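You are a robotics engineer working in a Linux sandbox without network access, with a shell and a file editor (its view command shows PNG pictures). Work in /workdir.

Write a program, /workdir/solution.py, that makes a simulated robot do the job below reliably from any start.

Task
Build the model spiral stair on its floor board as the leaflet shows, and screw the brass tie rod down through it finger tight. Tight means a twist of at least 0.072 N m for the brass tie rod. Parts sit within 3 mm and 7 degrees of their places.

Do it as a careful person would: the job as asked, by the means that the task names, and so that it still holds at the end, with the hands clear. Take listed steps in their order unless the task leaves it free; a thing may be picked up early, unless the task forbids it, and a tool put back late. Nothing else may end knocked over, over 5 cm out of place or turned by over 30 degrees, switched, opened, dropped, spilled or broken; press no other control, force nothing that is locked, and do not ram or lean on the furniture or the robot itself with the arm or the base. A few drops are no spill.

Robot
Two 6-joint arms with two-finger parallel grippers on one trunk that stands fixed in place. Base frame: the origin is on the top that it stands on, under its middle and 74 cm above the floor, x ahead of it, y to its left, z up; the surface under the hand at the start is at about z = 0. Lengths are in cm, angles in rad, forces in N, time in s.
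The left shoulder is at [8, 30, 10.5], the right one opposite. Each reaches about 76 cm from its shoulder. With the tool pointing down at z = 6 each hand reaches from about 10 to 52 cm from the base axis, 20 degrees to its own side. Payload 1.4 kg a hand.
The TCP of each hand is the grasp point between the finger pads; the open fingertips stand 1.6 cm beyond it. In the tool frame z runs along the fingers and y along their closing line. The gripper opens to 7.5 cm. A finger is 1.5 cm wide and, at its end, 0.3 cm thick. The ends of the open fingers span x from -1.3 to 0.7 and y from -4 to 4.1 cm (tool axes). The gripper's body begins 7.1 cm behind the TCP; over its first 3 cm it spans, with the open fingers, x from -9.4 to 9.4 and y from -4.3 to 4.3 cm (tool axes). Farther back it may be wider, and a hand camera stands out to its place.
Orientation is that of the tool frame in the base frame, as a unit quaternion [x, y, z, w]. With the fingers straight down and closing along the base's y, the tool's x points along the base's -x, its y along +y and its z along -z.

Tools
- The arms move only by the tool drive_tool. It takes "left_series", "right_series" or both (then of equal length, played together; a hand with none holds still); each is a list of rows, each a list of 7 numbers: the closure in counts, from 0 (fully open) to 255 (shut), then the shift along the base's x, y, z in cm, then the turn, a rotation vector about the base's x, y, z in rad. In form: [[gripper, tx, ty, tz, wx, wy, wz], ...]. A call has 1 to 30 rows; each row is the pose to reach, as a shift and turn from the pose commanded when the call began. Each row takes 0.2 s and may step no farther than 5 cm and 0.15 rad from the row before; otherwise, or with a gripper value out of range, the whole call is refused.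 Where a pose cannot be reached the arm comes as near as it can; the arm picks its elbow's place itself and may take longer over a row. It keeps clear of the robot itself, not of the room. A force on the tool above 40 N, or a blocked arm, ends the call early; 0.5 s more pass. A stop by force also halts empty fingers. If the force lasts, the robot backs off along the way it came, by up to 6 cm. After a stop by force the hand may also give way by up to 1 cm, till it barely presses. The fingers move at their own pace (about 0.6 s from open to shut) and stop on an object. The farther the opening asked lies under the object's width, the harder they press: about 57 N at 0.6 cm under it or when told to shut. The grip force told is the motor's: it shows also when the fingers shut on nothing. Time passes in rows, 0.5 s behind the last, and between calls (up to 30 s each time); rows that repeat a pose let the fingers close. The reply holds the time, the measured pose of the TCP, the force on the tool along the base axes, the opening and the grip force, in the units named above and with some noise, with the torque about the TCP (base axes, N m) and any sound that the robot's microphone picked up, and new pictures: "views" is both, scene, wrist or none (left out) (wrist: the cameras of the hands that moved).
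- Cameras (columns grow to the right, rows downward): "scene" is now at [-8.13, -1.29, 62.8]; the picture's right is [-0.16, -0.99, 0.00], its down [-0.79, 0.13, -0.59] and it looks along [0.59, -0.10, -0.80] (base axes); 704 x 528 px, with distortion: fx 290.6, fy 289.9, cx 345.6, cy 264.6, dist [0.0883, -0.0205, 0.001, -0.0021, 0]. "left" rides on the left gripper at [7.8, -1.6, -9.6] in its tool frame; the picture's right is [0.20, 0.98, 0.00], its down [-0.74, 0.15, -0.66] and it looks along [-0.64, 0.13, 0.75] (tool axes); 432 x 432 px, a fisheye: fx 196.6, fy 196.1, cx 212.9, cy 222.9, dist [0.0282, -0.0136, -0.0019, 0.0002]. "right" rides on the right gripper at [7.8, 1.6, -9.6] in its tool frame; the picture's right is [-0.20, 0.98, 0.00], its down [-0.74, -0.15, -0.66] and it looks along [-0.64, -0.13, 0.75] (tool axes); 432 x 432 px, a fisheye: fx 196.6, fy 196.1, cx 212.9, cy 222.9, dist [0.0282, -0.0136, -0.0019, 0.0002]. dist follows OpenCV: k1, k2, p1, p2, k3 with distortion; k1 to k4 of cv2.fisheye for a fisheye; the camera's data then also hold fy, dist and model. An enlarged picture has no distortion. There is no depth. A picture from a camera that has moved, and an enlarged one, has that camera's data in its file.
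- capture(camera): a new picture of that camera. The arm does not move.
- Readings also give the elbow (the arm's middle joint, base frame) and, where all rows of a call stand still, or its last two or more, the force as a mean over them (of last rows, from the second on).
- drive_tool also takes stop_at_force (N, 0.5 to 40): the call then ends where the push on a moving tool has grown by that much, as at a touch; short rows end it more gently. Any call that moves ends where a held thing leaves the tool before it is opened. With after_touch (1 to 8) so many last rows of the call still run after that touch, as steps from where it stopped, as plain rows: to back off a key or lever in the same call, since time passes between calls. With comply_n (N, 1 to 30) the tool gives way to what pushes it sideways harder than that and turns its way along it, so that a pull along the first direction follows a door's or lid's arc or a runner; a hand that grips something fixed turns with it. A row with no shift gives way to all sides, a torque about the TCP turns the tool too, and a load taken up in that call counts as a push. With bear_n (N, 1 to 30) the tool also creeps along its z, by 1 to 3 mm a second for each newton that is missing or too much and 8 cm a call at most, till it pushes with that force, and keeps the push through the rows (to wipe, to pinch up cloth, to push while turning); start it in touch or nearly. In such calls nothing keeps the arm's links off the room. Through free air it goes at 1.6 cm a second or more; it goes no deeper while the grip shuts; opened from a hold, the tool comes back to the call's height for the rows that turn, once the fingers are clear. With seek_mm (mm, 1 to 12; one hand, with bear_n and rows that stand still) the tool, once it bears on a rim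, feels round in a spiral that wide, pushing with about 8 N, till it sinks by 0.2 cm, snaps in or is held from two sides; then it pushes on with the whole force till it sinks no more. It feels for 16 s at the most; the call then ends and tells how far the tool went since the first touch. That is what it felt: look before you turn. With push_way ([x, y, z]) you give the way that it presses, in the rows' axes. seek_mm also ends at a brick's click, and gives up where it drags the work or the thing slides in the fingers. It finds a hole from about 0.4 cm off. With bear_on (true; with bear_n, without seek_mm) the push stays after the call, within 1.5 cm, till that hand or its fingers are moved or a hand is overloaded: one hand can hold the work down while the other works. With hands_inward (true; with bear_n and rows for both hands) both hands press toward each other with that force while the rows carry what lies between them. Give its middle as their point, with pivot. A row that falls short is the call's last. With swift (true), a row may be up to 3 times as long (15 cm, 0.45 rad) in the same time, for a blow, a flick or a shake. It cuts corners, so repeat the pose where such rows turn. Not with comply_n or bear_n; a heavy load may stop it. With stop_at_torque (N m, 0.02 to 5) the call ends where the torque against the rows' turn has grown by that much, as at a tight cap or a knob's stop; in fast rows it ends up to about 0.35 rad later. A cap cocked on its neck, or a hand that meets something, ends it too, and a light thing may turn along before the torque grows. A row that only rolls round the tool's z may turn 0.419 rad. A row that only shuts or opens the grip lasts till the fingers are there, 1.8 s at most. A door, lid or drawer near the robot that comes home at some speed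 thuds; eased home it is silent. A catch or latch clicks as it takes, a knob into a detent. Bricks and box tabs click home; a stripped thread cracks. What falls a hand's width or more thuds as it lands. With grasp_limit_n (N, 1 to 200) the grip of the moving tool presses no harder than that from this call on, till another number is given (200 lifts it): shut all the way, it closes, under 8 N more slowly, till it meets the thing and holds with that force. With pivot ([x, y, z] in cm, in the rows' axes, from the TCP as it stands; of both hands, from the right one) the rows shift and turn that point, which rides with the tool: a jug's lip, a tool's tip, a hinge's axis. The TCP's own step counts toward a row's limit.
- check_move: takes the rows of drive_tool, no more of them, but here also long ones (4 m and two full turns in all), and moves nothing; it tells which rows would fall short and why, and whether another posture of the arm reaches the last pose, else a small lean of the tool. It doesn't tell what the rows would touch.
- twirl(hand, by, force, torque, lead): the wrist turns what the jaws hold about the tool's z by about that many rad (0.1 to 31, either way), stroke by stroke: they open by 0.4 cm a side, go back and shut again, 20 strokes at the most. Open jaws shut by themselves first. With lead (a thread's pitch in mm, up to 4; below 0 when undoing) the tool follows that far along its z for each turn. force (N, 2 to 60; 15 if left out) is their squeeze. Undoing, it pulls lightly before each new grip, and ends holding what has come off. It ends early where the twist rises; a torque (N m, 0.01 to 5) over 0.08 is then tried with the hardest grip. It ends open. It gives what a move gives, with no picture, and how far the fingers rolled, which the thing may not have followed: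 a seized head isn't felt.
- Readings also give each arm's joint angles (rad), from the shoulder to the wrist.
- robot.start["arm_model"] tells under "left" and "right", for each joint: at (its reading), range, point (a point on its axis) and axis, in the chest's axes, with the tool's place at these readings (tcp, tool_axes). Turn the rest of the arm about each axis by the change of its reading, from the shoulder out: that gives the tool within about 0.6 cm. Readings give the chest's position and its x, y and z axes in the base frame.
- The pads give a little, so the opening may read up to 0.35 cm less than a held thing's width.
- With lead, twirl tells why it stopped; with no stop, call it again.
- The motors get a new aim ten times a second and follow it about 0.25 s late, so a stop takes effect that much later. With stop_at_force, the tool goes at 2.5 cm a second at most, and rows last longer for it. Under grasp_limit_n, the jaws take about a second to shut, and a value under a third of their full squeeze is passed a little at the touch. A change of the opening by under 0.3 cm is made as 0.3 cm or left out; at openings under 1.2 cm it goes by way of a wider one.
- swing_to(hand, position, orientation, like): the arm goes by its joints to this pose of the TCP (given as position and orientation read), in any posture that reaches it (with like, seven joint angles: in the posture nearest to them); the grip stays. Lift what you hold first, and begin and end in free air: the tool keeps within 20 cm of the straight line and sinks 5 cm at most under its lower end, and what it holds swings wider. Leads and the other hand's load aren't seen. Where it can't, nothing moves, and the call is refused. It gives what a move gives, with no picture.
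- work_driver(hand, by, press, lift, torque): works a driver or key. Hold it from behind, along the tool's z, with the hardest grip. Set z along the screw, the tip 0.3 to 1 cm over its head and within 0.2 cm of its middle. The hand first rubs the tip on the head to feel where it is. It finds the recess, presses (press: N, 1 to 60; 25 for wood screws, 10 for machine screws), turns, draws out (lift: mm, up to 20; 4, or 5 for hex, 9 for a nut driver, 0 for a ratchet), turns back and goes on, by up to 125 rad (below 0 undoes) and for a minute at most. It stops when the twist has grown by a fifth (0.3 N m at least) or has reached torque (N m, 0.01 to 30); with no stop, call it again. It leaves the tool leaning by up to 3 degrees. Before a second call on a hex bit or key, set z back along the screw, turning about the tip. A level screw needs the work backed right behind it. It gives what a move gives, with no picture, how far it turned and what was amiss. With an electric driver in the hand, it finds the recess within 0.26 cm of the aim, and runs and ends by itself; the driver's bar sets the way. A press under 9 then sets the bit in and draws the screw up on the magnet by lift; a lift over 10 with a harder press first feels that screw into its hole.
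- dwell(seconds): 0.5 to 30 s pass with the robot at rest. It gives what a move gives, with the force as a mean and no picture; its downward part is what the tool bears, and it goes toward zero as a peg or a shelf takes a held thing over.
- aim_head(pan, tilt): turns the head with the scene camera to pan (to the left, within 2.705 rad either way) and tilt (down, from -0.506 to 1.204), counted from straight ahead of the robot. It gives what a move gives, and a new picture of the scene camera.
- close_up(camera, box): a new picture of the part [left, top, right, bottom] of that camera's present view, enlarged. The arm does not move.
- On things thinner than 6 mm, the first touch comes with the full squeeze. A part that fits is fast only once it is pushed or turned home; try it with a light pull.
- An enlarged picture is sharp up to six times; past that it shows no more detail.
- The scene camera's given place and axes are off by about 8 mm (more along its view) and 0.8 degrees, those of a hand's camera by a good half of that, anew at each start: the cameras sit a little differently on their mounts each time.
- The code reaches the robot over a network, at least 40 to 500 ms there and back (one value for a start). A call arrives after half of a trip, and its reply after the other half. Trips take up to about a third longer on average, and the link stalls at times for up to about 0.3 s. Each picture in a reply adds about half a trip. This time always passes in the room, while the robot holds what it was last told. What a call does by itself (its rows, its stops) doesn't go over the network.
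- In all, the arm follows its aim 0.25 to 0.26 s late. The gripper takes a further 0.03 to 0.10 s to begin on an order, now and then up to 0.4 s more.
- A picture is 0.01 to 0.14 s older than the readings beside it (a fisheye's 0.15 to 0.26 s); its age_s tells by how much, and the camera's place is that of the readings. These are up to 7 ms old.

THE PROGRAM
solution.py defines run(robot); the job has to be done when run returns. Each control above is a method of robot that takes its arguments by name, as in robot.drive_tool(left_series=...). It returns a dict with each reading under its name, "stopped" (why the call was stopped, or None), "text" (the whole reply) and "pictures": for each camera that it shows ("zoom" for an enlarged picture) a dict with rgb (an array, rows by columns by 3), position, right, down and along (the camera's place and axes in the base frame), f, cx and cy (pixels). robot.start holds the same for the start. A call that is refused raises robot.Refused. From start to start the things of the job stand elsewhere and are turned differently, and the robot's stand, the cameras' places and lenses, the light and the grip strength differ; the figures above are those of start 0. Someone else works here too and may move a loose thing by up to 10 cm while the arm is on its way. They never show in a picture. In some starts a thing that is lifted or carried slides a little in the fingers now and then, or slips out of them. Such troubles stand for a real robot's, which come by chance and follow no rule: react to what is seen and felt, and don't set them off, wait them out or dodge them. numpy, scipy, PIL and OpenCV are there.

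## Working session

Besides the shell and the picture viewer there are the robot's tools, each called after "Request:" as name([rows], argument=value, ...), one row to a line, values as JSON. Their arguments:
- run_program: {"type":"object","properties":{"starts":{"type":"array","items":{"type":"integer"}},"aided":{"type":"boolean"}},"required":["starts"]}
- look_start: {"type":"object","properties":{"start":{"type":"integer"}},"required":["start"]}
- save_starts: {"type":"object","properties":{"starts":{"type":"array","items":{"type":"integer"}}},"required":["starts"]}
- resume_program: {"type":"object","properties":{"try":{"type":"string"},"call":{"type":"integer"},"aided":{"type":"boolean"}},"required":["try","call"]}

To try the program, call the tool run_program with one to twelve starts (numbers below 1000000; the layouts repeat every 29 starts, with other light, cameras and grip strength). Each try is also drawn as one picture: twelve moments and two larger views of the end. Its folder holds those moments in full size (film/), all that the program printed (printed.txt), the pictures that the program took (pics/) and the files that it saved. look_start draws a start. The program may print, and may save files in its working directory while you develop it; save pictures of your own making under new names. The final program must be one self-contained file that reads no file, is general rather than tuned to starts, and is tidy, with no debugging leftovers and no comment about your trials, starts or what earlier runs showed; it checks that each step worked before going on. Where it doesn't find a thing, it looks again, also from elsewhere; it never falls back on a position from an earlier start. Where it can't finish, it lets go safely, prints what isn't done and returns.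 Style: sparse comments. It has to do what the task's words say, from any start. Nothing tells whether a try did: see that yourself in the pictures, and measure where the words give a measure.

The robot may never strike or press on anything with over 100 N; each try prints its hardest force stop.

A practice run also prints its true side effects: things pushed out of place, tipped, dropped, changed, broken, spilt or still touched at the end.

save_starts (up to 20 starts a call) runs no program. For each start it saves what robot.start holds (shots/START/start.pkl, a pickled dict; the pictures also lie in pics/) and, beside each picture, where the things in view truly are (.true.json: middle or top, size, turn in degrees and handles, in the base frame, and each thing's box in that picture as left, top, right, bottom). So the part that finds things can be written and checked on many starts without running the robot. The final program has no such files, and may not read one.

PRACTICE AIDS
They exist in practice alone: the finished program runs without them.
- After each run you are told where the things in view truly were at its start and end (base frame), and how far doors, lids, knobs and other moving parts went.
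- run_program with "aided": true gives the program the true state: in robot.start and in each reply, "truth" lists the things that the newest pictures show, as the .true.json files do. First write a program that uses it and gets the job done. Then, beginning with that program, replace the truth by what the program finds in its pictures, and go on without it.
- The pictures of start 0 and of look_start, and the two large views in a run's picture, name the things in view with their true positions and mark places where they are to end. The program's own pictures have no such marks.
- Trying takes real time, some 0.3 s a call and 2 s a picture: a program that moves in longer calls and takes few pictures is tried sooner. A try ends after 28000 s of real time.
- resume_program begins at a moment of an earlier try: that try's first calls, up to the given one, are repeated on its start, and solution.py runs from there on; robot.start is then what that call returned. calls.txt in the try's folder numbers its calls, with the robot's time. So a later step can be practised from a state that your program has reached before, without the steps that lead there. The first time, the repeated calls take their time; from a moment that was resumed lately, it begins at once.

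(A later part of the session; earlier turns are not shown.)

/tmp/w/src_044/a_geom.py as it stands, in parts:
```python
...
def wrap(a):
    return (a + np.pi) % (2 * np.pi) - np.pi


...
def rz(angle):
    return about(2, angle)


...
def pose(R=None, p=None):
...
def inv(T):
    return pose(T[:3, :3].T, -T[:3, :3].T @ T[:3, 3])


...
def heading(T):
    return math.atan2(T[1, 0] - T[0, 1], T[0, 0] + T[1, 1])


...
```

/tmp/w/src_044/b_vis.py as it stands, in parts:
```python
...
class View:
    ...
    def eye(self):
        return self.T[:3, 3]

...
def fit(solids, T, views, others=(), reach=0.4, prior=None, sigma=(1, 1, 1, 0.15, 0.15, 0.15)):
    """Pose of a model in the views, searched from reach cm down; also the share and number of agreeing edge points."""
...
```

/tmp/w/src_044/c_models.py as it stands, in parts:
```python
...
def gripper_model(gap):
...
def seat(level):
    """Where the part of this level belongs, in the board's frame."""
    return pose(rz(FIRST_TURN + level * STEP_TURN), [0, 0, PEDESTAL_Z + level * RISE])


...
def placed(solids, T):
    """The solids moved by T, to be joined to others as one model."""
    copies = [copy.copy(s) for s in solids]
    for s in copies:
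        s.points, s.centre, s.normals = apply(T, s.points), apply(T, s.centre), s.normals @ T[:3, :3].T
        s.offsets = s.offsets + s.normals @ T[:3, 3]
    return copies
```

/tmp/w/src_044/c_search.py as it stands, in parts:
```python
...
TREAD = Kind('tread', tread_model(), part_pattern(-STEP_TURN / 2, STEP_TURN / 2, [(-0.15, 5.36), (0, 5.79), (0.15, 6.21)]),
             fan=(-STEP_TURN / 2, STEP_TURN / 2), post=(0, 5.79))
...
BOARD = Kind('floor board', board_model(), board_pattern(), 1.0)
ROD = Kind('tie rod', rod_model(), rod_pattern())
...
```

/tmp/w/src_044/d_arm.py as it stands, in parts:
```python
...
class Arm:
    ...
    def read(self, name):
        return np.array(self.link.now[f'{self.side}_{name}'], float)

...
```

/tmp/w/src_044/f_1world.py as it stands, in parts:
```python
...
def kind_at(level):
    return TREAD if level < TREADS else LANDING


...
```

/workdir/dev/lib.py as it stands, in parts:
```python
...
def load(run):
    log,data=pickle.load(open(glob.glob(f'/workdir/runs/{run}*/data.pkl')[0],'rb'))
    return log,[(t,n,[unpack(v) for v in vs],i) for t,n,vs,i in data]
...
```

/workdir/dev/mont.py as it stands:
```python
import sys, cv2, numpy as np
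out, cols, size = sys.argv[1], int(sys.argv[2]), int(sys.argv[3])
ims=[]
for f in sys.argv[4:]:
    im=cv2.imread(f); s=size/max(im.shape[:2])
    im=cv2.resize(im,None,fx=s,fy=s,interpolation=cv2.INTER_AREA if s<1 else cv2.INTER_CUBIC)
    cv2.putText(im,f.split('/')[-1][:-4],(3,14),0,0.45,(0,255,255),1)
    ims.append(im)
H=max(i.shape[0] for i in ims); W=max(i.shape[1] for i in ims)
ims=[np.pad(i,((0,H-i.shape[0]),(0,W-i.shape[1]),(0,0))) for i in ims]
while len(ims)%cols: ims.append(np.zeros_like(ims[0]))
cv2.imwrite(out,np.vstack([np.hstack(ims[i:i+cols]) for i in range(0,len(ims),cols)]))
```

```bash
cd /workdir; grep -n "SETBACK\|CHOSE\|parts \[\|explore\|new part\|BARRED" runs/044_start123/log.txt | cut -c1-230 | head -90
```

```text
42:[23 20s] parts [('t', 23.0, 2.0, 109.0), ('l', 47.0, -27.0, 170.0), ('t', 36.0, 21.0, -26.0), ('t', 20.0, -36.0, -61.0), ('t', 31.0, 6.0, 77.0), ('t', 26.0, -31.0, 98.0), ('t', 16.0, -21.0, -160.0), ('t', 13.0, -5.0, 85.0), ('t
43:[23 20s] explore right 19.843 [43.16 -8.38  0.5 ] [43.8  -6.28 15.05]
61:[29 37s] explore right 20.131 [ 16.78 -37.23   0.5 ] [ 26.37 -34.28  12.84]
68:[32 45s] explore right 29.214 [ 42.34 -20.59   0.5 ] [ 45.05 -27.81  13.71]
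73:[35 51s] explore left 11.499 [ 12.39 -27.01   0.5 ] [ 22.27 -12.89  12.98]
95:[44 67s] explore right 14.828 [ 20.37 -56.74   0.5 ] [ 19.98 -53.41  15.  ]
102:[49 79s] explore left 12.995 [24.24 25.4   0.5 ] [24.01 30.76 12.15]
110:[54 88s] new part tread [ 32.24  23.78   0.   -26.36   0.     0.  ] 1.714
112:[54 88s] CHOSE right tread [ 26.18 -30.5    0.    98.42   0.     0.  ] grasp yaw -156.0 tilt 0.42 [0.63 0.28 1.97] False
141:[88 140s] CHOSE right tread [  9.92 -12.62   0.   171.47   0.     0.  ] grasp yaw -168.0 tilt 0.28 [0.45 0.1  2.  ] False
186:[124 191s] CHOSE right tread [ 22.97   2.47   0.   109.16   0.     0.  ] grasp yaw -120.0 tilt 0.28 [0.23 0.4  2.25] False
245:[169 255s] CHOSE right tread [  15.99  -20.75    0.   -160.12    0.      0.  ] grasp yaw 168.0 tilt 0.28 [ 0.45 -0.1   2.  ] False
281:[203 304s] CHOSE left tread [ 32.24  23.78   0.   -26.36   0.     0.  ] grasp yaw 12.0 tilt 0.42 [-0.67 -0.14  1.97] False
300:[219 331s] BARRED go:1681 < move:1694 < place:2093 < advance:2587 < proceed:2608
302:[221 331s] BARRED go:1681 < move:1694 < place:2093 < advance:2587 < proceed:2608
313:[230 344s] CHOSE left tread [ 32.24  23.78   0.   -26.36   0.     0.  ] grasp yaw 12.0 tilt 0.56 [-0.89 -0.19  1.92] False
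369:[271 398s] CHOSE left tread [ 36.04  21.42   0.   -26.08   0.     0.  ] grasp yaw -0.0 tilt 0.42 [-0.69 -0.    1.97] False
374:[274 404s] SETBACK a tread is gone pick:1928 < step:2139 < advance:2577 < proceed:2608 < work:2631
426:[308 409s] parts [('t', 31.0, 6.0, 77.0), ('l', 47.0, -27.0, 170.0), ('t', 20.0, -36.0, -61.0), ('t', 13.0, -5.0, 85.0)]
427:[308 409s] explore right 20.537 [ 43.56 -13.9    0.5 ] [ 47.54 -18.1   17.01]
448:[315 444s] explore right 23.695 [ 11.78 -39.6    0.5 ] [ 13.51 -46.51  14.61]
459:[324 454s] explore right 18.531 [ 30.98 -26.01   0.5 ] [ 25.05 -33.8   14.66]
468:[327 462s] explore left 15.981 [  8.3  -27.82   0.5 ] [ 19.66 -12.24  14.  ]
476:[334 474s] explore left 15.783 [34.62 10.42  0.5 ] [33.83 16.07 14.17]
488:[339 479s] explore right 9.376 [  8.58 -38.57   0.5 ] [ 19.4  -45.43  12.95]
497:[350 490s] explore right 14.0 [ 18.71 -63.     0.5 ] [ 16.28 -62.8   14.4 ]
505:[359 498s] explore right 10.304 [43.14 -8.03  0.5 ] [ 43.32 -10.71  15.91]
527:[369 511s] CHOSE right tread [30.96  6.07  0.   76.63  0.    0.  ] grasp yaw 36.0 tilt 0.42 [-0.56 -0.4   1.97] False
584:[416 579s] CHOSE right tread [13.39 -5.23  0.   85.02  0.    0.  ] grasp yaw 36.0 tilt 0.42 [-0.56 -0.4   1.97] False
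602:[431 604s] CHOSE right tread [13.39 -5.23  0.   85.02  0.    0.  ] grasp yaw 24.0 tilt 0.42 [-0.63 -0.28  1.97] False
660:[478 668s] CHOSE right tread [ 20.05 -36.12   0.   -61.23   0.     0.  ] grasp yaw -0.0 tilt 0.42 [-0.69 -0.    1.97] False
705:[517 718s] SETBACK no tread is to be seen choose:1862 < step:2137 < advance:2577 < proceed:2608 < work:2631
752:[551 725s] parts [('l', 47.0, -27.0, 170.0)]
753:[551 725s] explore right 24.118 [ 43.8  -15.96   0.5 ] [ 44.51 -21.57  14.29]
768:[556 759s] explore right 20.079 [ 11.91 -42.65   0.5 ] [ 21.67 -42.77  15.71]
779:[565 769s] explore right 18.324 [ 41.98 -13.94   0.5 ] [ 49.16 -26.86  17.4 ]
789:[571 781s] explore right 13.238 [ 13.48 -27.99   0.5 ] [ 16.55 -15.06  13.25]
797:[580 789s] explore left 13.714 [35.25  7.63  0.5 ] [36.16 13.01 12.64]
810:[590 803s] explore right 13.036 [ 30.94 -23.97   0.5 ] [ 31.79 -28.18  12.16]
818:[595 817s] explore right 12.935 [ 18.8  -60.29   0.5 ] [ 17.6  -57.18  13.03]
826:[604 825s] explore left 11.04 [  6.69 -28.48   0.5 ] [18.55 -9.46 14.73]
832:[611 840s] SETBACK no tread is to be seen choose:1862 < step:2137 < advance:2577 < proceed:2608 < work:2631
878:[644 848s] parts [('l', 47.0, -27.0, 170.0)]
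879:[644 848s] explore right 19.257 [ 43.66 -17.47   0.5 ] [ 43.98 -24.58  12.64]
900:[653 883s] explore right 24.21 [ 12.63 -38.67   0.5 ] [ 23.52 -41.2   14.15]
909:[662 892s] explore left 15.309 [41.96 -6.01  0.5 ] [44.87  9.09 11.68]
929:[676 913s] explore right 17.513 [ 41.68 -15.15   0.5 ] [ 46.82 -28.05  13.33]
939:[685 932s] explore right 20.917 [ 20.09 -26.27   0.5 ] [ 24.39 -28.2   14.04]
943:[690 940s] explore right 8.842 [ 23.21 -62.48   0.5 ] [ 22.17 -58.52  12.92]
954:[702 955s] CHOSE right tread [  22.42  -63.96    7.27   -7.21  147.59 -138.2 ] grasp yaw 90.0 tilt 2.094 [6.   0.67 2.07] [ 25.85 -39.34   0.    18.96   0.     0.  ]
957:[706 990s] SETBACK a tread is gone pick:1928 < step:2139 < advance:2577 < proceed:2608 < work:2631
1006:[742 995s] parts [('l', 47.0, -27.0, 170.0)]
1007:[742 995s] explore right 21.367 [ 43.83 -16.14   0.5 ] [ 48.87 -31.97  13.33]
1016:[748 1031s] explore right 16.632 [ 17.64 -34.02   0.5 ] [ 25.54 -33.95  15.16]
1028:[757 1039s] explore right 19.267 [44.65 -8.02  0.5 ] [ 46.28 -13.46  18.65]
1048:[766 1049s] explore right 17.047 [ 10.53 -30.62   0.5 ] [ 24.13 -29.21  13.88]
1053:[772 1058s] explore right 10.265 [ 17.8  -55.92   0.5 ] [ 19.54 -52.24  12.44]
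1061:[781 1064s] explore left 11.194 [26.38 25.45  0.5 ] [25.67 26.38 14.55]
1066:[788 1078s] explore left 15.12 [41.4  -3.72  0.5 ] [46.21  7.32 16.04]
1079:[797 1084s] explore right 12.926 [ 38.6 -22.1   0.5] [ 43.01 -24.05  18.55]
1093:[803 1099s] SETBACK no tread is to be seen choose:1862 < step:2137 < advance:2577 < proceed:2608 < work:2631
1143:[839 1105s] parts [('l', 47.0, -27.0, 170.0)]
1144:[839 1105s] explore right 31.293 [ 44.47 -12.92   0.5 ] [ 48.55 -18.41  18.64]
1156:[846 1143s] explore right 17.591 [ 25.72 -32.07   0.5 ] [ 29.65 -34.42  15.56]
1164:[854 1152s] explore left 12.508 [  6.99 -28.4    0.5 ] [ 17.03 -15.86  14.19]
1171:[863 1170s] explore right 17.515 [ 11.32 -49.59   0.5 ] [ 10.58 -48.12  12.54]
1180:[875 1186s] explore left 12.814 [23.56 25.95  0.5 ] [27.62 29.03 16.66]
1186:[883 1198s] explore right 12.536 [ 42.29 -19.16   0.5 ] [ 45.33 -25.77  18.04]
1192:[888 1210s] explore left 15.296 [41.44 -2.67  0.5 ] [37.04  1.36 17.07]
1206:[898 1225s] SETBACK no tread is to be seen choose:1862 < step:2137 < advance:2577 < proceed:2608 < work:2631
1247:[926 1238s] parts [('l', 47.0, -27.0, 170.0), ('t', 31.0, -60.0, 47.0)]
1250:[927 1238s] CHOSE right tread [  31.46  -60.47    1.67   47.22 -122.14 -176.58] grasp yaw -50.0 tilt 1.396 [ 6.57 -0.68  3.26] [ 29.98 -32.01   0.   -77.01   0.     0.  ]
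1259:[935 1300s] SETBACK a tread is gone pick:1928 < step:2139 < advance:2577 < proceed:2608 < work:2631
1305:[968 1307s] parts [('l', 47.0, -27.0, 170.0)]
1306:[968 1307s] explore right 25.506 [ 43.83 -14.86   0.5 ] [ 47.73 -18.72  19.12]
1321:[974 1337s] explore right 15.35 [ 16.21 -42.58   0.5 ] [ 19.58 -43.82  16.22]
1329:[983 1345s] explore right 9.811 [ 39.28 -19.81   0.5 ] [ 42.01 -21.88  15.35]
1341:[989 1356s] explore right 13.46 [ 20.17 -28.72   0.5 ] [ 26.53 -31.66  14.58]
1352:[1000 1372s] CHOSE right tread [  32.79  -47.02    1.62  127.55  139.47 -122.83] grasp yaw 30.0 tilt 1.745 [6.77 0.44 3.74] [ 29.66 -38.62   0.    77.44   0.     0.  ]
1355:[1004 1401s] SETBACK a tread is gone pick:1928 < step:2139 < advance:2577 < proceed:2608 < work:2631
1402:[1038 1406s] parts [('l', 47.0, -27.0, 170.0)]
1403:[1038 1406s] explore right 20.431 [ 44.3  -13.23   0.5 ] [ 44.4  -22.1   18.11]
1428:[1047 1445s] explore right 21.688 [ 11.4  -38.57   0.5 ] [ 23.65 -40.17  14.11]
1436:[1056 1454s] explore right 9.857 [ 29.45 -26.05   0.5 ] [ 24.49 -33.01  12.73]
1441:[1059 1464s] explore right 16.87 [ 42.25 -10.39   0.5 ] [ 47.08 -15.1   21.53]
1454:[1067 1470s] explore right 12.199 [  8.79 -25.28   0.5 ] [ 9.29 -9.73 12.71]
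1462:[1076 1479s] explore left 14.309 [31.87 14.88  0.5 ] [34.45 11.75 16.54]
1474:[1087 1505s] explore right 12.0 [ 18.83 -53.83   0.5 ] [ 23.13 -55.2   13.44]
1483:[1098 1516s] explore right 10.42 [ 42.16 -18.64   0.5 ] [ 44.35 -27.02  12.55]
1495:[1104 1528s] SETBACK no tread is to be seen choose:1862 < step:2137 < advance:2577 < proceed:2608 < work:2631
```

```bash
cd /workdir; grep -n "#D$" src/f_5screw.py | cut -c1-260; sed -n '581,760p' runs/044_start117/log.txt | grep -v "pulse\|settle" | cut -c1-170 | head -90
```

```text
55:        DBG.say('turn plan', cost, plan[0].side, plan[1], np.degrees(plan[2]))  #D
72:        DBG.say('sight knob', knob - TOP * UP, 'in hand', apply(B @ rod, [0, 0, ROD_SHAFT + 0.55]), share, own, 'innov', between(arm.tool @ raised(B, 0) @ pose(None, TOP * UP), raised(world.board.T, TOP)) * U)  #D
73:        DBG.draw('knob', views, [(ROD.solids, B @ rod), (stair, B)], [arm.body()])  #D
74:        DBG.keep('knob', views, L=B @ rod, B=B, gap=arm.gap)  #D
99:        save_state(self, 'crank')  #D
111:            DBG.say('STROKE', round(np.degrees(angle)), 'gap', gap, 'grip', arm.gap, arm.read('gripper_force'), 'stopped', stopped, 'M', arm.read('wrist_torque'), DBG.true('brass tie rod'), DBG.true('stair landing')[-1:], DBG.true('stair floor board'))  #D
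[524 654s] RELEASED [] []
[525 657s] STATE 0525
[525 657s] turn plan -2.299 right 0.7 [100.   0.]
[525 657s] route left 2 [[32.0, 4.0, 29.0], [23.0, 53.0, 25.0]]
[527 663s] route right 1 [[32.0, 0.0, 23.0]]
[531 669s] sight knob [ 0.01 -0.02  0.49] in hand [-0.36 -0.17  5.24] 0.788 0.804 innov [ 1.37 -1.41 -1.35 -0.31 -0.47 -0.16]
[534 673s] sight knob [ 0.03 -0.03  0.49] in hand [-0.19  0.32  1.46] 0.818 0.787 innov [ 2.31 -2.03 -0.24 -0.06  0.06  0.02]
[537 677s] sight knob [-0.    0.    0.48] in hand [-0.3  -0.44  1.29] 0.841 0.691 innov [-1.2   3.25 -3.05 -0.23  0.09  0.13]
[540 681s] sight knob [ 0.01 -0.03  0.5 ] in hand [-0.25  0.12  1.08] 0.731 0.746 innov [ 1.01 -0.28 -1.6  -0.3   0.53 -0.08]
[543 684s] sight knob [ 0.03 -0.02  0.5 ] in hand [0.   0.46 1.45] 0.692 0.729 innov [ 2.21 -1.45  0.35 -0.49  0.15 -0.41]
[546 688s] sight knob [0.04 0.   0.5 ] in hand [-0.26  0.53  1.59] 0.713 0.685 innov [ 4.4  -1.81  0.11  0.21 -0.57 -0.41]
[546 688s] STATE crank
[552 703s] STROKE 100 gap 0.504 grip 1.46 16.4 stopped False M [-0.08  0.04  0.06] [] [] []
[556 718s] STROKE 100 gap 0.485 grip 1.46 17.1 stopped False M [-0.11  0.02  0.04] [] [] []
[560 731s] STROKE 99 gap 0.466 grip 1.5 16.4 stopped False M [-0.05  0.    0.03] [] [] []
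[565 745s] STROKE 99 gap 0.446 grip 1.48 16.3 stopped False M [-0.03  0.04  0.04] [] [] []
[569 750s] sight knob [0.06 0.01 0.4 ] in hand [0.23 0.07 1.5 ] 0.645 0.687 innov [-0.05  1.12  0.12 -0.04  0.07  0.05]
[572 761s] STROKE 99 gap 0.412 grip 1.46 17.0 stopped False M [-0.11 -0.02  0.07] [] [] []
[576 766s] sight knob [0.06 0.01 0.38] in hand [0.1  0.1  1.53] 0.663 0.629 innov [ 0.9  -0.04 -0.22 -0.05  0.02 -0.16]
[578 776s] STROKE 99 gap 0.387 grip 1.46 16.6 stopped False M [-0.01 -0.03  0.05] [] [] []
[582 789s] STROKE 100 gap 0.368 grip 1.5 16.8 stopped False M [-0.08 -0.01  0.02] [] [] []
[587 804s] STROKE 99 gap 0.349 grip 1.46 17.3 stopped False M [ 0.   -0.02  0.05] [] [] []
[592 819s] STROKE 100 gap 0.329 grip 1.46 17.0 stopped False M [-0.02  0.    0.02] [] [] []
[596 831s] STROKE 99 gap 0.31 grip 1.48 16.3 stopped False M [-0.02  0.01  0.03] [] [] []
[601 845s] STROKE 100 gap 0.291 grip 1.46 17.5 stopped False M [-0.01  0.03  0.02] [] [] []
[607 862s] STROKE 100 gap 0.271 grip 1.46 16.6 stopped False M [ 0.01 -0.06  0.02] [] [] []
[613 879s] STROKE 100 gap 0.252 grip 1.5 16.2 stopped False M [-0.03 -0.03  0.04] [] [] []
[617 891s] STROKE 99 gap 0.233 grip 1.48 16.5 stopped False M [0.02 0.02 0.06] [] [] []
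[621 896s] sight knob [0.03 0.   0.15] in hand [0.27 0.18 1.61] 0.629 0.723 innov [ 0.22 -0.33 -0.15  0.14 -0.12  0.05]
[624 907s] STROKE 99 gap 0.179 grip 1.45 32.9 stopped False M [-0.04  0.09  0.09] [] [] []
[628 912s] sight knob [ 0.04 -0.    0.13] in hand [0.14 0.22 1.59] 0.638 0.708 innov [ 1.07 -0.26 -0.13  0.    0.02 -0.21]
[631 925s] STROKE 100 gap 0.145 grip 1.45 34.4 stopped False M [-0.1  -0.01  0.04] [] [] []
[635 930s] sight knob [ 0.04 -0.    0.11] in hand [0.14 0.17 1.56] 0.635 0.74 innov [ 0.05 -0.2  -0.06  0.    0.    0.05]
[638 941s] STROKE 99 gap 0.119 grip 1.46 35.5 stopped False M [-0.05 -0.03  0.07] [] [] []
[642 946s] sight knob [ 0.02 -0.    0.1 ] in hand [0.18 0.15 1.48] 0.627 0.696 innov [ 0.28  0.32 -0.03 -0.04 -0.02 -0.07]
[644 955s] STROKE 99 gap 0.099 grip 1.45 32.2 stopped False M [-0.19  0.05  0.07] [] [] []
[648 960s] sight knob [0.03 0.   0.1 ] in hand [0.23 0.11 1.47] 0.628 0.699 innov [-0.03  0.32 -0.08  0.09 -0.05 -0.04]
[651 971s] STROKE 99 gap 0.088 grip 1.45 34.8 stopped False M [0.03 0.05 0.06] [] [] []
[655 976s] sight knob [0.04 0.   0.08] in hand [0.14 0.22 1.57] 0.636 0.787 innov [ 0.53 -0.17  0.09 -0.06  0.07 -0.12]
[658 988s] STROKE 99 gap 0.072 grip 1.46 34.4 stopped False M [0.04 0.   0.05] [] [] []
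[662 993s] sight knob [0.03 0.01 0.06] in hand [0.13 0.2  1.58] 0.637 0.698 innov [ 0.8  -0.08  0.08 -0.01  0.   -0.26]
[665 1005s] STROKE 99 gap 0.059 grip 1.45 32.3 stopped False M [-0.1   0.08  0.04] [] [] []
[669 1010s] sight knob [0.02 0.01 0.05] in hand [0.18 0.09 1.54] 0.635 0.679 innov [ 0.01  0.34 -0.11 -0.09 -0.05  0.07]
[671 1022s] STROKE 99 gap 0.045 grip 1.43 37.9 stopped False M [ 0.   -0.02  0.04] [] [] []
[675 1027s] sight knob [0.04 0.01 0.05] in hand [0.15 0.08 1.51] 0.637 0.668 innov [ 0.4   0.04  0.07  0.07  0.05 -0.03]
[677 1032s] STOPPED stopped in row 3 (right hand): the torque grew by the amount asked; the commanded pose is now the measured one
[678 1033s] STROKE 11 gap 0.036 grip 1.45 33.9 stopped True M [-0.04  0.12  0.  ] [] [] []
[682 1035s] sight knob [0.04 0.01 0.05] in hand [0.18 0.14 1.59] 0.645 0.649 innov [ 0.48  0.35 -0.1  -0.02 -0.02 -0.1 ]
[684 1039s] STOPPED stopped in row 3 (right hand): the torque grew by the amount asked; the commanded pose is now the measured one
[685 1039s] STROKE 4 gap 0.039 grip 1.45 38.2 stopped True M [-0.04  0.12  0.13] [] [] []
[687 1043s] STATE 0687
[688 1044s] route right 1 [[23.0, -54.0, 25.0]]
```

```bash
cd /workdir; cat src/c_models.py; ls runs/044_start123/pics | head -30
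```

```text
# ---------------------------------------------------------------- the parts and the gripper

STEP_TURN, RISE, SPIGOT = math.radians(30), 1.49, 0.6
FIRST_TURN, FLOOR_Z, PEDESTAL_Z = math.radians(150), 2.0, 3.19
TREADS, HUB = 9, 1.507
HUB_MIDDLE = HUB / 2 * UP
TOP = PEDESTAL_Z + (TREADS + 1) * RISE
ROD_SHAFT, ROD_FOOT, ROD_REST, STAND_Z = 15.8, 0.6, 2.75, 5.4
ROD_LYING = pose(about(1, 1.53), [-9, 0, 0.15])


def capped(top, side):
    return lambda n: top if n[2] > 0.3 else side


def bore(z):
    return Solid(turned([(0.222, z - 0.01), (0.222, z + 0.003)], 20), BORE)


def spigot(z, turn):
    profile = [(0.503, z), (0.503, z + SPIGOT - 0.125), (0.396, z + SPIGOT)]
    return [Solid(turned(profile, 4, turn + np.pi / 4), capped(STEEL, SHINY)), bore(z + SPIGOT)]


def hub(z0, z1, paint=BLACK):
    return Solid(turned([(0.993, z0), (0.993, z1 - 0.055), (0.946, z1)]), paint)


def plate(a0, a1):
    arc = np.linspace(a0, a1, 2 + int((a1 - a0) / 0.1))
    return [Solid([polar(r, a, z) for z in heights for r, angles in ((5.61, arc), (0.62, (a0, a1))) for a in angles], paint)
            for heights, paint in (((0.12, 0.34), capped(WOOD, EDGE)), ((0, 0.12), BLACK))]


def railing(posts, angles, heights):
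    line = [polar(6.0, a, z) for a, z in zip(angles, heights)]
    solids = [Solid(tube(a, b, 0.139, 20), WOOD) for a, b in zip(line, line[1:])]
    for a in posts:
        solids.append(Solid(tube(polar(6.0, a, 0.3), polar(6.0, a, np.interp(a, angles, heights)), 0.094, 20), BLACK))
        solids.append(Solid(block([5.5, 6.12], [-0.13, 0.13], [0, 0.3]) @ rz(a).T, BLACK, outline=False))
    return solids


def tread_model():
    angles = np.linspace(-0.236, 0.236, 5)
    return ([hub(0, HUB)] + spigot(HUB, STEP_TURN) + plate(-STEP_TURN / 2, STEP_TURN / 2)
            + railing([0], angles, 5.785 + RISE * angles / STEP_TURN))


def landing_model():
    angles = np.r_[np.linspace(-0.236, 0.264, 5), np.linspace(0.39, 1.01, 6)]
    return ([hub(0, HUB, capped(SLATE, BLACK)), bore(HUB)] + plate(-STEP_TURN / 2, 2 * STEP_TURN)
            + railing([0, 0.436, 0.873], angles, np.minimum(5.785 + RISE * angles / STEP_TURN, 6.55)))


def board_model():
    mat = block([3.4, 6.77], [-1.08, 1.08], [FLOOR_Z, FLOOR_Z + 0.05]) @ rz(math.radians(115.4)).T
    return [Solid(block([-9, 9], [-8.98, 8.93], [0, FLOOR_Z]), capped(FLOOR, PLINTH)),
            Solid(block([7.97, 9], [-9, 8.97], [FLOOR_Z, 6.27]), WALL),
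            Solid(block([-2.03, 7.97], [-9, -7.95], [FLOOR_Z, 6.27]), WALL),
            Solid(mat, RED),
            Solid(turned([(1.285, FLOOR_Z), (1.285, FLOOR_Z + 0.22), (0.95, FLOOR_Z + 0.25)]), BLACK),
            hub(FLOOR_Z, PEDESTAL_Z + 0.015)] + spigot(PEDESTAL_Z + 0.015, FIRST_TURN)


@functools.lru_cache(None)
def gripper_model(gap):
    tip = [[0.4, -0.038, 1.6], [0.4, 0.259, 1.6], [-0.894, -0.072, 1.312], [-0.894, 0.078, 1.312]]
    middle = [[0.409, 0.093, -0.951], [0.409, 0.746, -0.951], [-2.955, 0.075, -0.951], [-2.955, 0.375, -0.951]]
    root = [[0.45, 0.29, -4.8], [0.444, 2.405, -4.8], [-6.46, 0.326, -4.8], [-6.46, 2.2, -4.8]]
    carrier = block([-8.5, 0.7], [0.1, 2.5], [-7, -4.6])
    solids = [Solid((np.array(points) + [0, gap / 2, 0]) * [1, side, 1], HAND, outline)
              for side in (-1, 1) for points, outline in ((tip + middle, True), (middle + root, True), (carrier, False))]
    return solids + [Solid(block([-9.4, 0.9], [-4.5, 4.5], [-10, -6.3]), HAND, outline=False)]


def rod_model():
    shaft = [(0.19, 0.25 - ROD_SHAFT), (0.19, 0)]
    knob = [(0.74, 0), (0.8, 0.07), (0.8, 1.12), (0.28, 1.29)]
    finial = [(0.28, 1.29), (0.44, 1.58), (0.44, 1.86), (0.07, 2.2)]
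    point = Solid(turned([(0.07, 0), (0.18, 0.25)], 24), BLACK, outline=False)
    return [Solid(turned(profile, 24) + ROD_SHAFT * UP, BRASS) for profile in (shaft, knob, finial)] + [point]


def stand_model():
    return [Solid(block([-2, 2], [-2, 2], [0.5, STAND_Z]), BLOCK), Solid(block([-2.9, 2.9], [-2.9, 2.9], [0, 0.5]), BLOCK)]


def seat(level):
    """Where the part of this level belongs, in the board's frame."""
    return pose(rz(FIRST_TURN + level * STEP_TURN), [0, 0, PEDESTAL_Z + level * RISE])


def dots(solids, cell):
    """Balls, as rows of place and radius, that cover the solids' surfaces."""
    points = []
    for s in solids:
        corners = s.points[ConvexHull(s.points).simplices]
        n = int(2 * s.radius / cell * 2) + 2
        mix = np.array([[i, j, n - i - j] for i in range(n + 1) for j in range(n + 1 - i)]) / n
        points.append((mix @ corners).reshape(-1, 3))
    points = np.vstack(points)
    points = points[points[:, 2] > 0.01]
    _, group = np.unique(np.floor(points / cell + 0.5), axis=0, return_inverse=True)
    count = np.bincount(group.ravel())
    return np.c_[np.stack([np.bincount(group.ravel(), c) / count for c in points.T], 1), np.full(len(count), 0.35 * cell)]


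def carried(T, balls):
    return np.c_[apply(T, balls[:, :3]), balls[:, 3]]


def placed(solids, T):
    """The solids moved by T, to be joined to others as one model."""
    copies = [copy.copy(s) for s in solids]
    for s in copies:
        s.points, s.centre, s.normals = apply(T, s.points), apply(T, s.centre), s.normals @ T[:3, :3].T
        s.offsets = s.offsets + s.normals @ T[:3, 3]
    return copies
000_left.json
000_left.png
000_right.json
000_right.png
000_scene.json
000_scene.png
001_left.json
001_left.png
004_left.json
004_left.png
005_zoom.json
005_zoom.png
008_right.json
008_right.png
011_right.json
011_right.png
012_zoom.json
012_zoom.png
015_scene.json
015_scene.png
016_scene.json
016_scene.png
017_zoom.json
017_zoom.png
018_zoom.json
018_zoom.png
019_zoom.json
019_zoom.png
020_zoom.json
020_zoom.png
```

```bash
cd /workdir; cat dev/lib.py | head -60; ls dev; ls runs/044_start117 | grep knob | head -30
```

```text
import glob,os
for f in ['a_geom.py','b_vis.py','c_models.py','c_search.py','d_arm.py']+sorted(os.path.basename(x) for x in glob.glob('/workdir/src/[ef]_*.py'))+['z_dbg.py']: exec(compile(open('/workdir/src/'+f).read(),f,'exec'))
def unpack(d):
    v=View.__new__(View); v.__dict__.update(d); v.rgb=cv2.imdecode(d['rgb'],1).astype(np.float32); return v
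def load(run):
    log,data=pickle.load(open(glob.glob(f'/workdir/runs/{run}*/data.pkl')[0],'rb'))
    return log,[(t,n,[unpack(v) for v in vs],i) for t,n,vs,i in data]
def show(T): return np.r_[T[:3, 3], np.degrees([heading(T), math.atan2(T[0, 2], T[2, 2]), math.atan2(T[1, 2], T[2, 2])])]
U=np.array([10,10,10,57.3,57.3,57.3])
os.makedirs('/tmp/w',exist_ok=True); os.chdir('/tmp/w')
import json
from PIL import Image
def rawpic(path):
    p=json.load(open(path+'.json')); p=p.get('camera',p) if isinstance(p.get('camera'),dict) else p
    p['rgb']=np.array(Image.open(path+'.png').convert('RGB')); return p
def pic(run,name,cam='scene'):
    d=glob.glob(f'/workdir/runs/{run}')[0]+'/pics/'
    return View(rawpic(d+name),table_colour(rawpic(d+'000_'+cam)['rgb']))
def truth(s): return json.load(open(f'/workdir/shots/{s}/pics/000_scene.true.json'))['things']
import sys; DBG.out=sys.stdout
F1.pkl
P1.pkl
P2.pkl
an1.py
an10.py
an11.py
an12.py
an13.py
an14.py
an15.py
an16.py
an17.py
an18.py
an19.py
an2.py
an20.py
an21.py
an22.py
an23.py
an24.py
an25.py
an26.py
an27.py
an28.py
an29.py
an3.py
an30.py
an31.py
an32.py
an33.py
an34.py
an35.py
an36.py
an37.py
an38.py
an39.py
an4.py
an40.py
an41.py
an42.py
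an5.py
an50.py
an51.py
an52.py
an53.py
an54.py
an6.py
an7.py
an8.py
an9.py
ba.py
base0.py
base1.py
cal2.py
calib.py
dbg.py
ed.py
exp1.py
exp2.py
exp3.py
final.py
head.py
kin.py
lib.py
mod0.py
mod1.py
mont.py
stalls.py
t.py
undef.py
vis.py
d0531_knob.jpg
d0534_knob.jpg
d0537_knob.jpg
d0540_knob.jpg
d0543_knob.jpg
d0546_knob.jpg
d0569_knob.jpg
d0576_knob.jpg
d0621_knob.jpg
d0628_knob.jpg
d0635_knob.jpg
d0642_knob.jpg
d0648_knob.jpg
d0655_knob.jpg
d0662_knob.jpg
d0669_knob.jpg
d0675_knob.jpg
d0682_knob.jpg
```

```bash
cd /workdir; cat > dev/an55.py <<'E'
exec(open('/workdir/dev/lib.py').read())
import sys
def twists(v, B, gap, L):
    hid=[(gripper_model(round(gap,1)),np.eye(4)),(ROD.solids,L)]
    low=BOARD.solids+[s for k in range(4) for s in placed(TREAD.solids,seat(k))]
    up=[s for k in range(4,10) for s in placed(kind_at(k).solids,seat(k))]
    B2,sh,_=fit(low,B,[v],hid+[(up,B)],0.3,sigma=(0.1,0.1,0.1,0.01,0.01,0.05))
    out=[]
    for k in (9,8,7,6,5):
        rest=BOARD.solids+[s for j in range(10) if j!=k for s in placed(kind_at(j).solids,seat(j))]
        best=max((fit(kind_at(k).solids,B@seat(k)@pose(rz(t)),[v],hid+[(rest,B)],0.25,sigma=(0.03,0.03,0.03,0.003,0.003,0.1)) for t in (-0.1,-0.05,0,0.05,0.1)),key=lambda f:f[2])
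        out.append(f'{np.degrees(wrap(heading(inv(B2@seat(k))@best[0]))):5.1f}({best[1]:.2f},{best[2]:3d})')
    return out, sh
for run in sys.argv[1:]:
    log,data=load(run)
    print(run)
    for t,n,vs,i in data:
        if t=='knob':
            print(n,*twists(vs[0],i['B'],i['gap'],i['L']))
E
python3 dev/an55.py 044_start117 044_start125 044_start122; python3 dev/mont.py /tmp/w/m.png 2 900 runs/044_start117/d05{34,37,40,43,46}_knob.jpg runs/044_start117/d0621_knob.jpg
```

```text
044_start117
531 [' -1.5(0.93,245)', ' -1.2(0.97,112)', '  1.0(0.93,142)', ' -1.6(0.98,158)', ' -0.5(0.96,140)'] 0.9145083658033463
534 [' -0.4(0.88,244)', ' -0.1(0.93,127)', '  1.3(0.89,146)', ' -0.1(0.91,186)', ' -0.6(0.96,152)'] 0.8736476832006532
537 [' -0.3(0.98,391)', ' -0.9(0.96, 47)', '  0.7(1.00, 37)', '  0.1(0.92,120)', '  0.6(0.91,158)'] 0.8642857142857143
540 ['  5.2(0.95,299)', '  3.6(0.90, 56)', '  1.1(0.91,103)', ' -0.0(0.92,178)', ' -2.0(0.89,169)'] 0.9673590504451038
543 ['  4.0(0.91,216)', '  3.4(0.93, 94)', '  1.3(0.90,177)', ' -1.9(0.90,151)', ' -2.3(0.86,156)'] 0.9277879341864717
546 ['  5.0(0.90,227)', '  2.6(0.91,180)', ' -0.2(0.86,139)', ' -0.3(0.98,206)', ' -0.2(0.89,108)'] 0.9815330129015937
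569 ['  5.4(0.92,228)', '  4.1(0.90,186)', ' -1.9(0.83,148)', ' -0.3(0.95,202)', ' -0.2(0.91,113)'] 0.9834775767112509
576 ['  5.5(0.92,213)', '  4.1(0.91,187)', ' -1.7(0.85,148)', ' -0.2(0.95,198)', ' -0.2(0.91,107)'] 0.973811339944063
621 ['  6.6(0.85,188)', '  5.0(0.90,184)', '  0.5(0.84,147)', ' -0.3(0.92,199)', ' -0.3(0.85,102)'] 0.9788359788359788
628 ['  6.6(0.85,177)', '  5.2(0.91,185)', '  0.7(0.84,142)', ' -0.2(0.93,202)', ' -0.2(0.89,111)'] 0.9794344473007712
635 ['  6.7(0.84,174)', '  5.1(0.91,182)', '  0.7(0.87,151)', ' -0.3(0.95,202)', ' -0.2(0.88,112)'] 0.9763539282990084
642 ['  6.7(0.80,168)', '  5.1(0.90,178)', '  0.7(0.82,143)', ' -0.3(0.92,201)', ' -0.2(0.90,112)'] 0.9796437659033079
648 ['  6.8(0.87,183)', '  5.3(0.90,181)', '  0.8(0.86,156)', ' -0.1(0.90,195)', ' -0.3(0.90,114)'] 0.96875
655 ['  6.7(0.79,163)', '  5.2(0.90,182)', '  0.7(0.84,146)', ' -0.2(0.94,201)', ' -0.1(0.91,115)'] 0.9845360824742269
662 ['  6.9(0.81,163)', '  5.4(0.91,185)', '  0.9(0.84,144)', '  0.0(0.94,204)', '  0.1(0.92,114)'] 0.9772151898734177
669 ['  6.8(0.81,170)', '  5.3(0.89,180)', '  0.8(0.86,147)', ' -0.0(0.93,198)', '  0.0(0.90,112)'] 0.9645569620253165
675 ['  5.1(0.81,197)', '  3.5(0.89,179)', '  0.7(0.86,148)', ' -0.1(0.92,200)', '  0.1(0.91,113)'] 0.9724310776942355
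682 ['  6.1(0.89,190)', '  4.9(0.91,184)', '  0.7(0.86,148)', ' -0.0(0.94,205)', '  0.1(0.91,111)'] 0.9744897959183674
044_start125
632 ['  0.2(0.95,264)', ' -0.9(0.95, 79)', ' -1.3(0.95,101)', ' -1.7(0.81,115)', '  0.7(0.83,109)'] 0.9635974304068522
635 ['  0.9(0.89,246)', ' -0.3(0.98, 80)', ' -1.2(0.92, 72)', ' -1.5(0.87,153)', ' -1.0(0.97,164)'] 0.9786917740336967
638 [' -0.0(0.91,351)', ' -0.9(0.94, 75)', ' -5.3(0.52, 43)', ' -1.0(0.80, 58)', ' -0.4(0.87,103)'] 0.9620568111134149
641 ['  1.1(0.93,319)', ' -0.1(0.93, 95)', ' -0.5(0.94, 79)', ' -0.0(0.97,136)', ' -0.8(0.78,130)'] 0.9628933771723813
644 [' -0.7(0.93,250)', '  0.2(0.97,111)', '  0.1(0.98,142)', ' -1.5(0.92,162)', '  1.0(0.90,122)'] 0.9130083490438998
647 ['  0.1(0.93,225)', '  0.2(0.99,131)', ' -1.1(0.96,186)', '  0.1(0.99,134)', ' -0.9(0.98, 90)'] 0.9185250607198058
679 ['  0.2(0.90,181)', '  0.3(0.94,136)', '  0.5(0.97,191)', '  0.4(0.99,147)', ' -0.7(0.95, 92)'] 0.9020561574176431
697 ['  0.2(0.92,179)', '  0.3(0.96,137)', ' -0.2(0.96,191)', '  1.2(0.92,144)', ' -0.7(0.93, 92)'] 0.9028087382969238
724 ['  0.6(0.93,193)', ' -0.7(0.93,140)', ' -0.1(0.95,192)', '  0.5(0.98,137)', ' -0.1(0.99, 90)'] 0.8987535534659961
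731 [' -0.1(0.94,190)', '  0.2(0.93,138)', '  0.6(0.95,190)', '  0.5(0.97,137)', ' -0.5(0.96, 91)'] 0.9260888693356797
738 ['  0.0(0.94,194)', ' -0.6(0.95,139)', ' -0.9(0.96,191)', '  0.6(0.96,141)', ' -0.3(0.96, 92)'] 0.9159458860057663
745 [' -0.4(0.92,187)', ' -0.0(0.95,137)', '  0.0(0.95,192)', '  0.6(0.96,143)', ' -0.6(0.98, 98)'] 0.9156944750165089
753 ['  0.7(0.91,187)', ' -0.5(0.94,141)', ' -0.8(0.95,195)', '  0.6(0.98,148)', ' -0.3(0.94, 92)'] 0.8891352549889135
761 [' -0.5(0.92,188)', ' -0.5(0.94,136)', ' -0.1(0.96,193)', '  0.6(0.96,141)', ' -1.7(0.93, 92)'] 0.8861592454485633
767 [' -0.2(0.94,185)', ' -0.3(0.93,138)', ' -1.4(0.95,196)', '  0.8(0.97,149)', ' -1.4(0.95, 94)'] 0.9039670496423152
773 ['  0.2(0.93,183)', '  0.2(0.95,138)', ' -0.8(0.95,194)', '  0.7(0.97,141)', ' -0.4(0.96, 94)'] 0.9007832898172323
779 ['  0.4(0.93,186)', '  1.4(0.96,138)', '  0.9(0.95,186)', '  0.7(0.94,138)', ' -0.5(0.95, 94)'] 0.9126723571897571
785 ['  7.5(0.90,232)', '  5.9(0.94,110)', '  3.3(0.99,194)', '  1.3(0.99,151)', ' -1.0(0.91, 91)'] 0.8896247240618101
792 ['  5.7(0.93,222)', '  4.1(0.96,133)', '  1.4(0.97,197)', '  0.7(0.98,148)', ' -0.2(0.93, 89)'] 0.8912420030884624
800 ['  4.9(0.91,242)', '  3.8(0.98,130)', '  2.8(0.96,195)', '  0.5(0.97,149)', ' -0.2(0.97, 94)'] 0.8763452668570173
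044_start122
539 ['  0.5(0.87,253)', '  1.2(0.94, 83)', ' -0.7(0.79, 56)', ' -1.0(0.57, 34)', ' -1.6(0.68, 73)'] 0.9122562674094707
542 ['  0.2(0.82,347)', '  1.2(0.87, 77)', ' -0.2(0.77, 36)', '  0.3(0.71, 36)', ' -0.8(0.74, 86)'] 0.9125551544324108
545 ['  0.6(0.89,376)', ' -1.7(0.71, 30)', ' -1.3(0.89, 51)', ' -0.3(0.91, 68)', ' -0.0(0.91, 20)'] 0.8838095238095238
548 ['  0.2(0.85,395)', ' -0.7(0.79, 48)', ' -0.3(0.96, 69)', '  0.5(0.79, 47)', ' -0.2(0.78, 64)'] 0.8964420592327569
551 ['  0.9(0.92,380)', ' -0.2(1.00, 46)', '  0.8(0.94, 63)', ' -0.1(0.94,103)', ' -1.1(0.60, 94)'] 0.9133192389006343
554 ['  1.0(0.92,255)', ' -0.2(0.91, 69)', ' -0.1(0.92, 79)', ' -0.0(0.82,136)', ' -2.8(0.89,150)'] 0.9696376101860921
566 ['  0.4(0.89,270)', '  0.4(0.82, 58)', ' -1.3(0.92, 73)', ' -1.5(0.82,140)', ' -3.0(0.86,141)'] 0.9594882729211087
573 ['  0.4(0.89,264)', ' -0.3(0.82, 61)', ' -0.4(0.94, 76)', ' -0.7(0.84,143)', ' -3.0(0.87,142)'] 0.9595238095238096
603 ['  1.1(0.90,271)', '  0.5(0.94, 76)', ' -0.7(0.93, 72)', ' -1.4(0.81,136)', ' -2.9(0.83,138)'] 0.969227041434456
609 ['  0.5(0.89,253)', ' -0.9(0.99, 76)', ' -0.7(0.86, 71)', ' -1.5(0.85,141)', ' -3.1(0.86,142)'] 0.9626812455431424
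631 ['  0.4(0.89,257)', '  0.5(0.97, 78)', ' -1.3(0.87, 69)', ' -0.9(0.86,147)', ' -3.1(0.81,136)'] 0.9634233803490317
637 ['  0.5(0.91,267)', ' -0.8(0.99, 79)', ' -1.3(0.87, 69)', ' -1.5(0.85,144)', ' -2.9(0.82,139)'] 0.9578544061302682
643 ['  0.5(0.87,253)', ' -0.9(0.97, 72)', ' -0.3(0.89, 68)', ' -0.9(0.85,145)', ' -3.0(0.77,129)'] 0.9552102376599634
650 ['  0.5(0.91,260)', ' -0.2(0.91, 72)', ' -0.8(0.89, 68)', ' -1.5(0.82,142)', ' -2.9(0.81,137)'] 0.9611307420494699
658 ['  0.6(0.89,257)', ' -0.2(0.95, 72)', ' -0.7(0.90, 69)', ' -1.5(0.84,145)', ' -2.9(0.83,141)'] 0.9681172911333489
666 ['  0.6(0.91,267)', '  0.6(0.99, 74)', ' -0.1(0.89, 70)', ' -1.4(0.85,143)', ' -2.9(0.82,137)'] 0.9656602903894907
673 ['  1.3(0.91,269)', ' -0.2(0.95, 71)', ' -0.3(0.91, 70)', ' -0.8(0.87,146)', ' -3.0(0.80,135)'] 0.9675174013921114
679 ['  0.5(0.92,260)', '  0.6(0.99, 82)', ' -0.7(0.94, 73)', ' -1.4(0.87,149)', ' -2.8(0.71,123)'] 0.9644902634593356
685 [' -2.4(0.85,227)', ' -5.0(0.86, 73)', ' -4.3(0.89, 78)', ' -3.2(0.86,147)', ' -3.2(0.89,154)'] 0.9315900070044362
691 [' -2.7(0.88,239)', ' -3.8(0.99, 80)', ' -3.4(0.91, 73)', ' -4.1(0.92,160)', ' -4.2(0.89,154)'] 0.9360936093609361
701 [' -2.7(0.87,254)', ' -5.0(0.91, 72)', ' -4.6(0.90, 75)', ' -4.1(0.83,144)', ' -5.1(0.87,148)'] 0.9459778249587167
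709 [' -2.7(0.88,254)', ' -5.0(0.98, 80)', ' -4.8(0.87, 70)', ' -4.2(0.85,140)', ' -4.2(0.86,150)'] 0.9345574387947269
717 [' -3.3(0.88,247)', ' -3.6(0.95, 71)', ' -4.8(0.90, 75)', ' -4.1(0.87,149)', ' -4.2(0.89,158)'] 0.94446973145198
```

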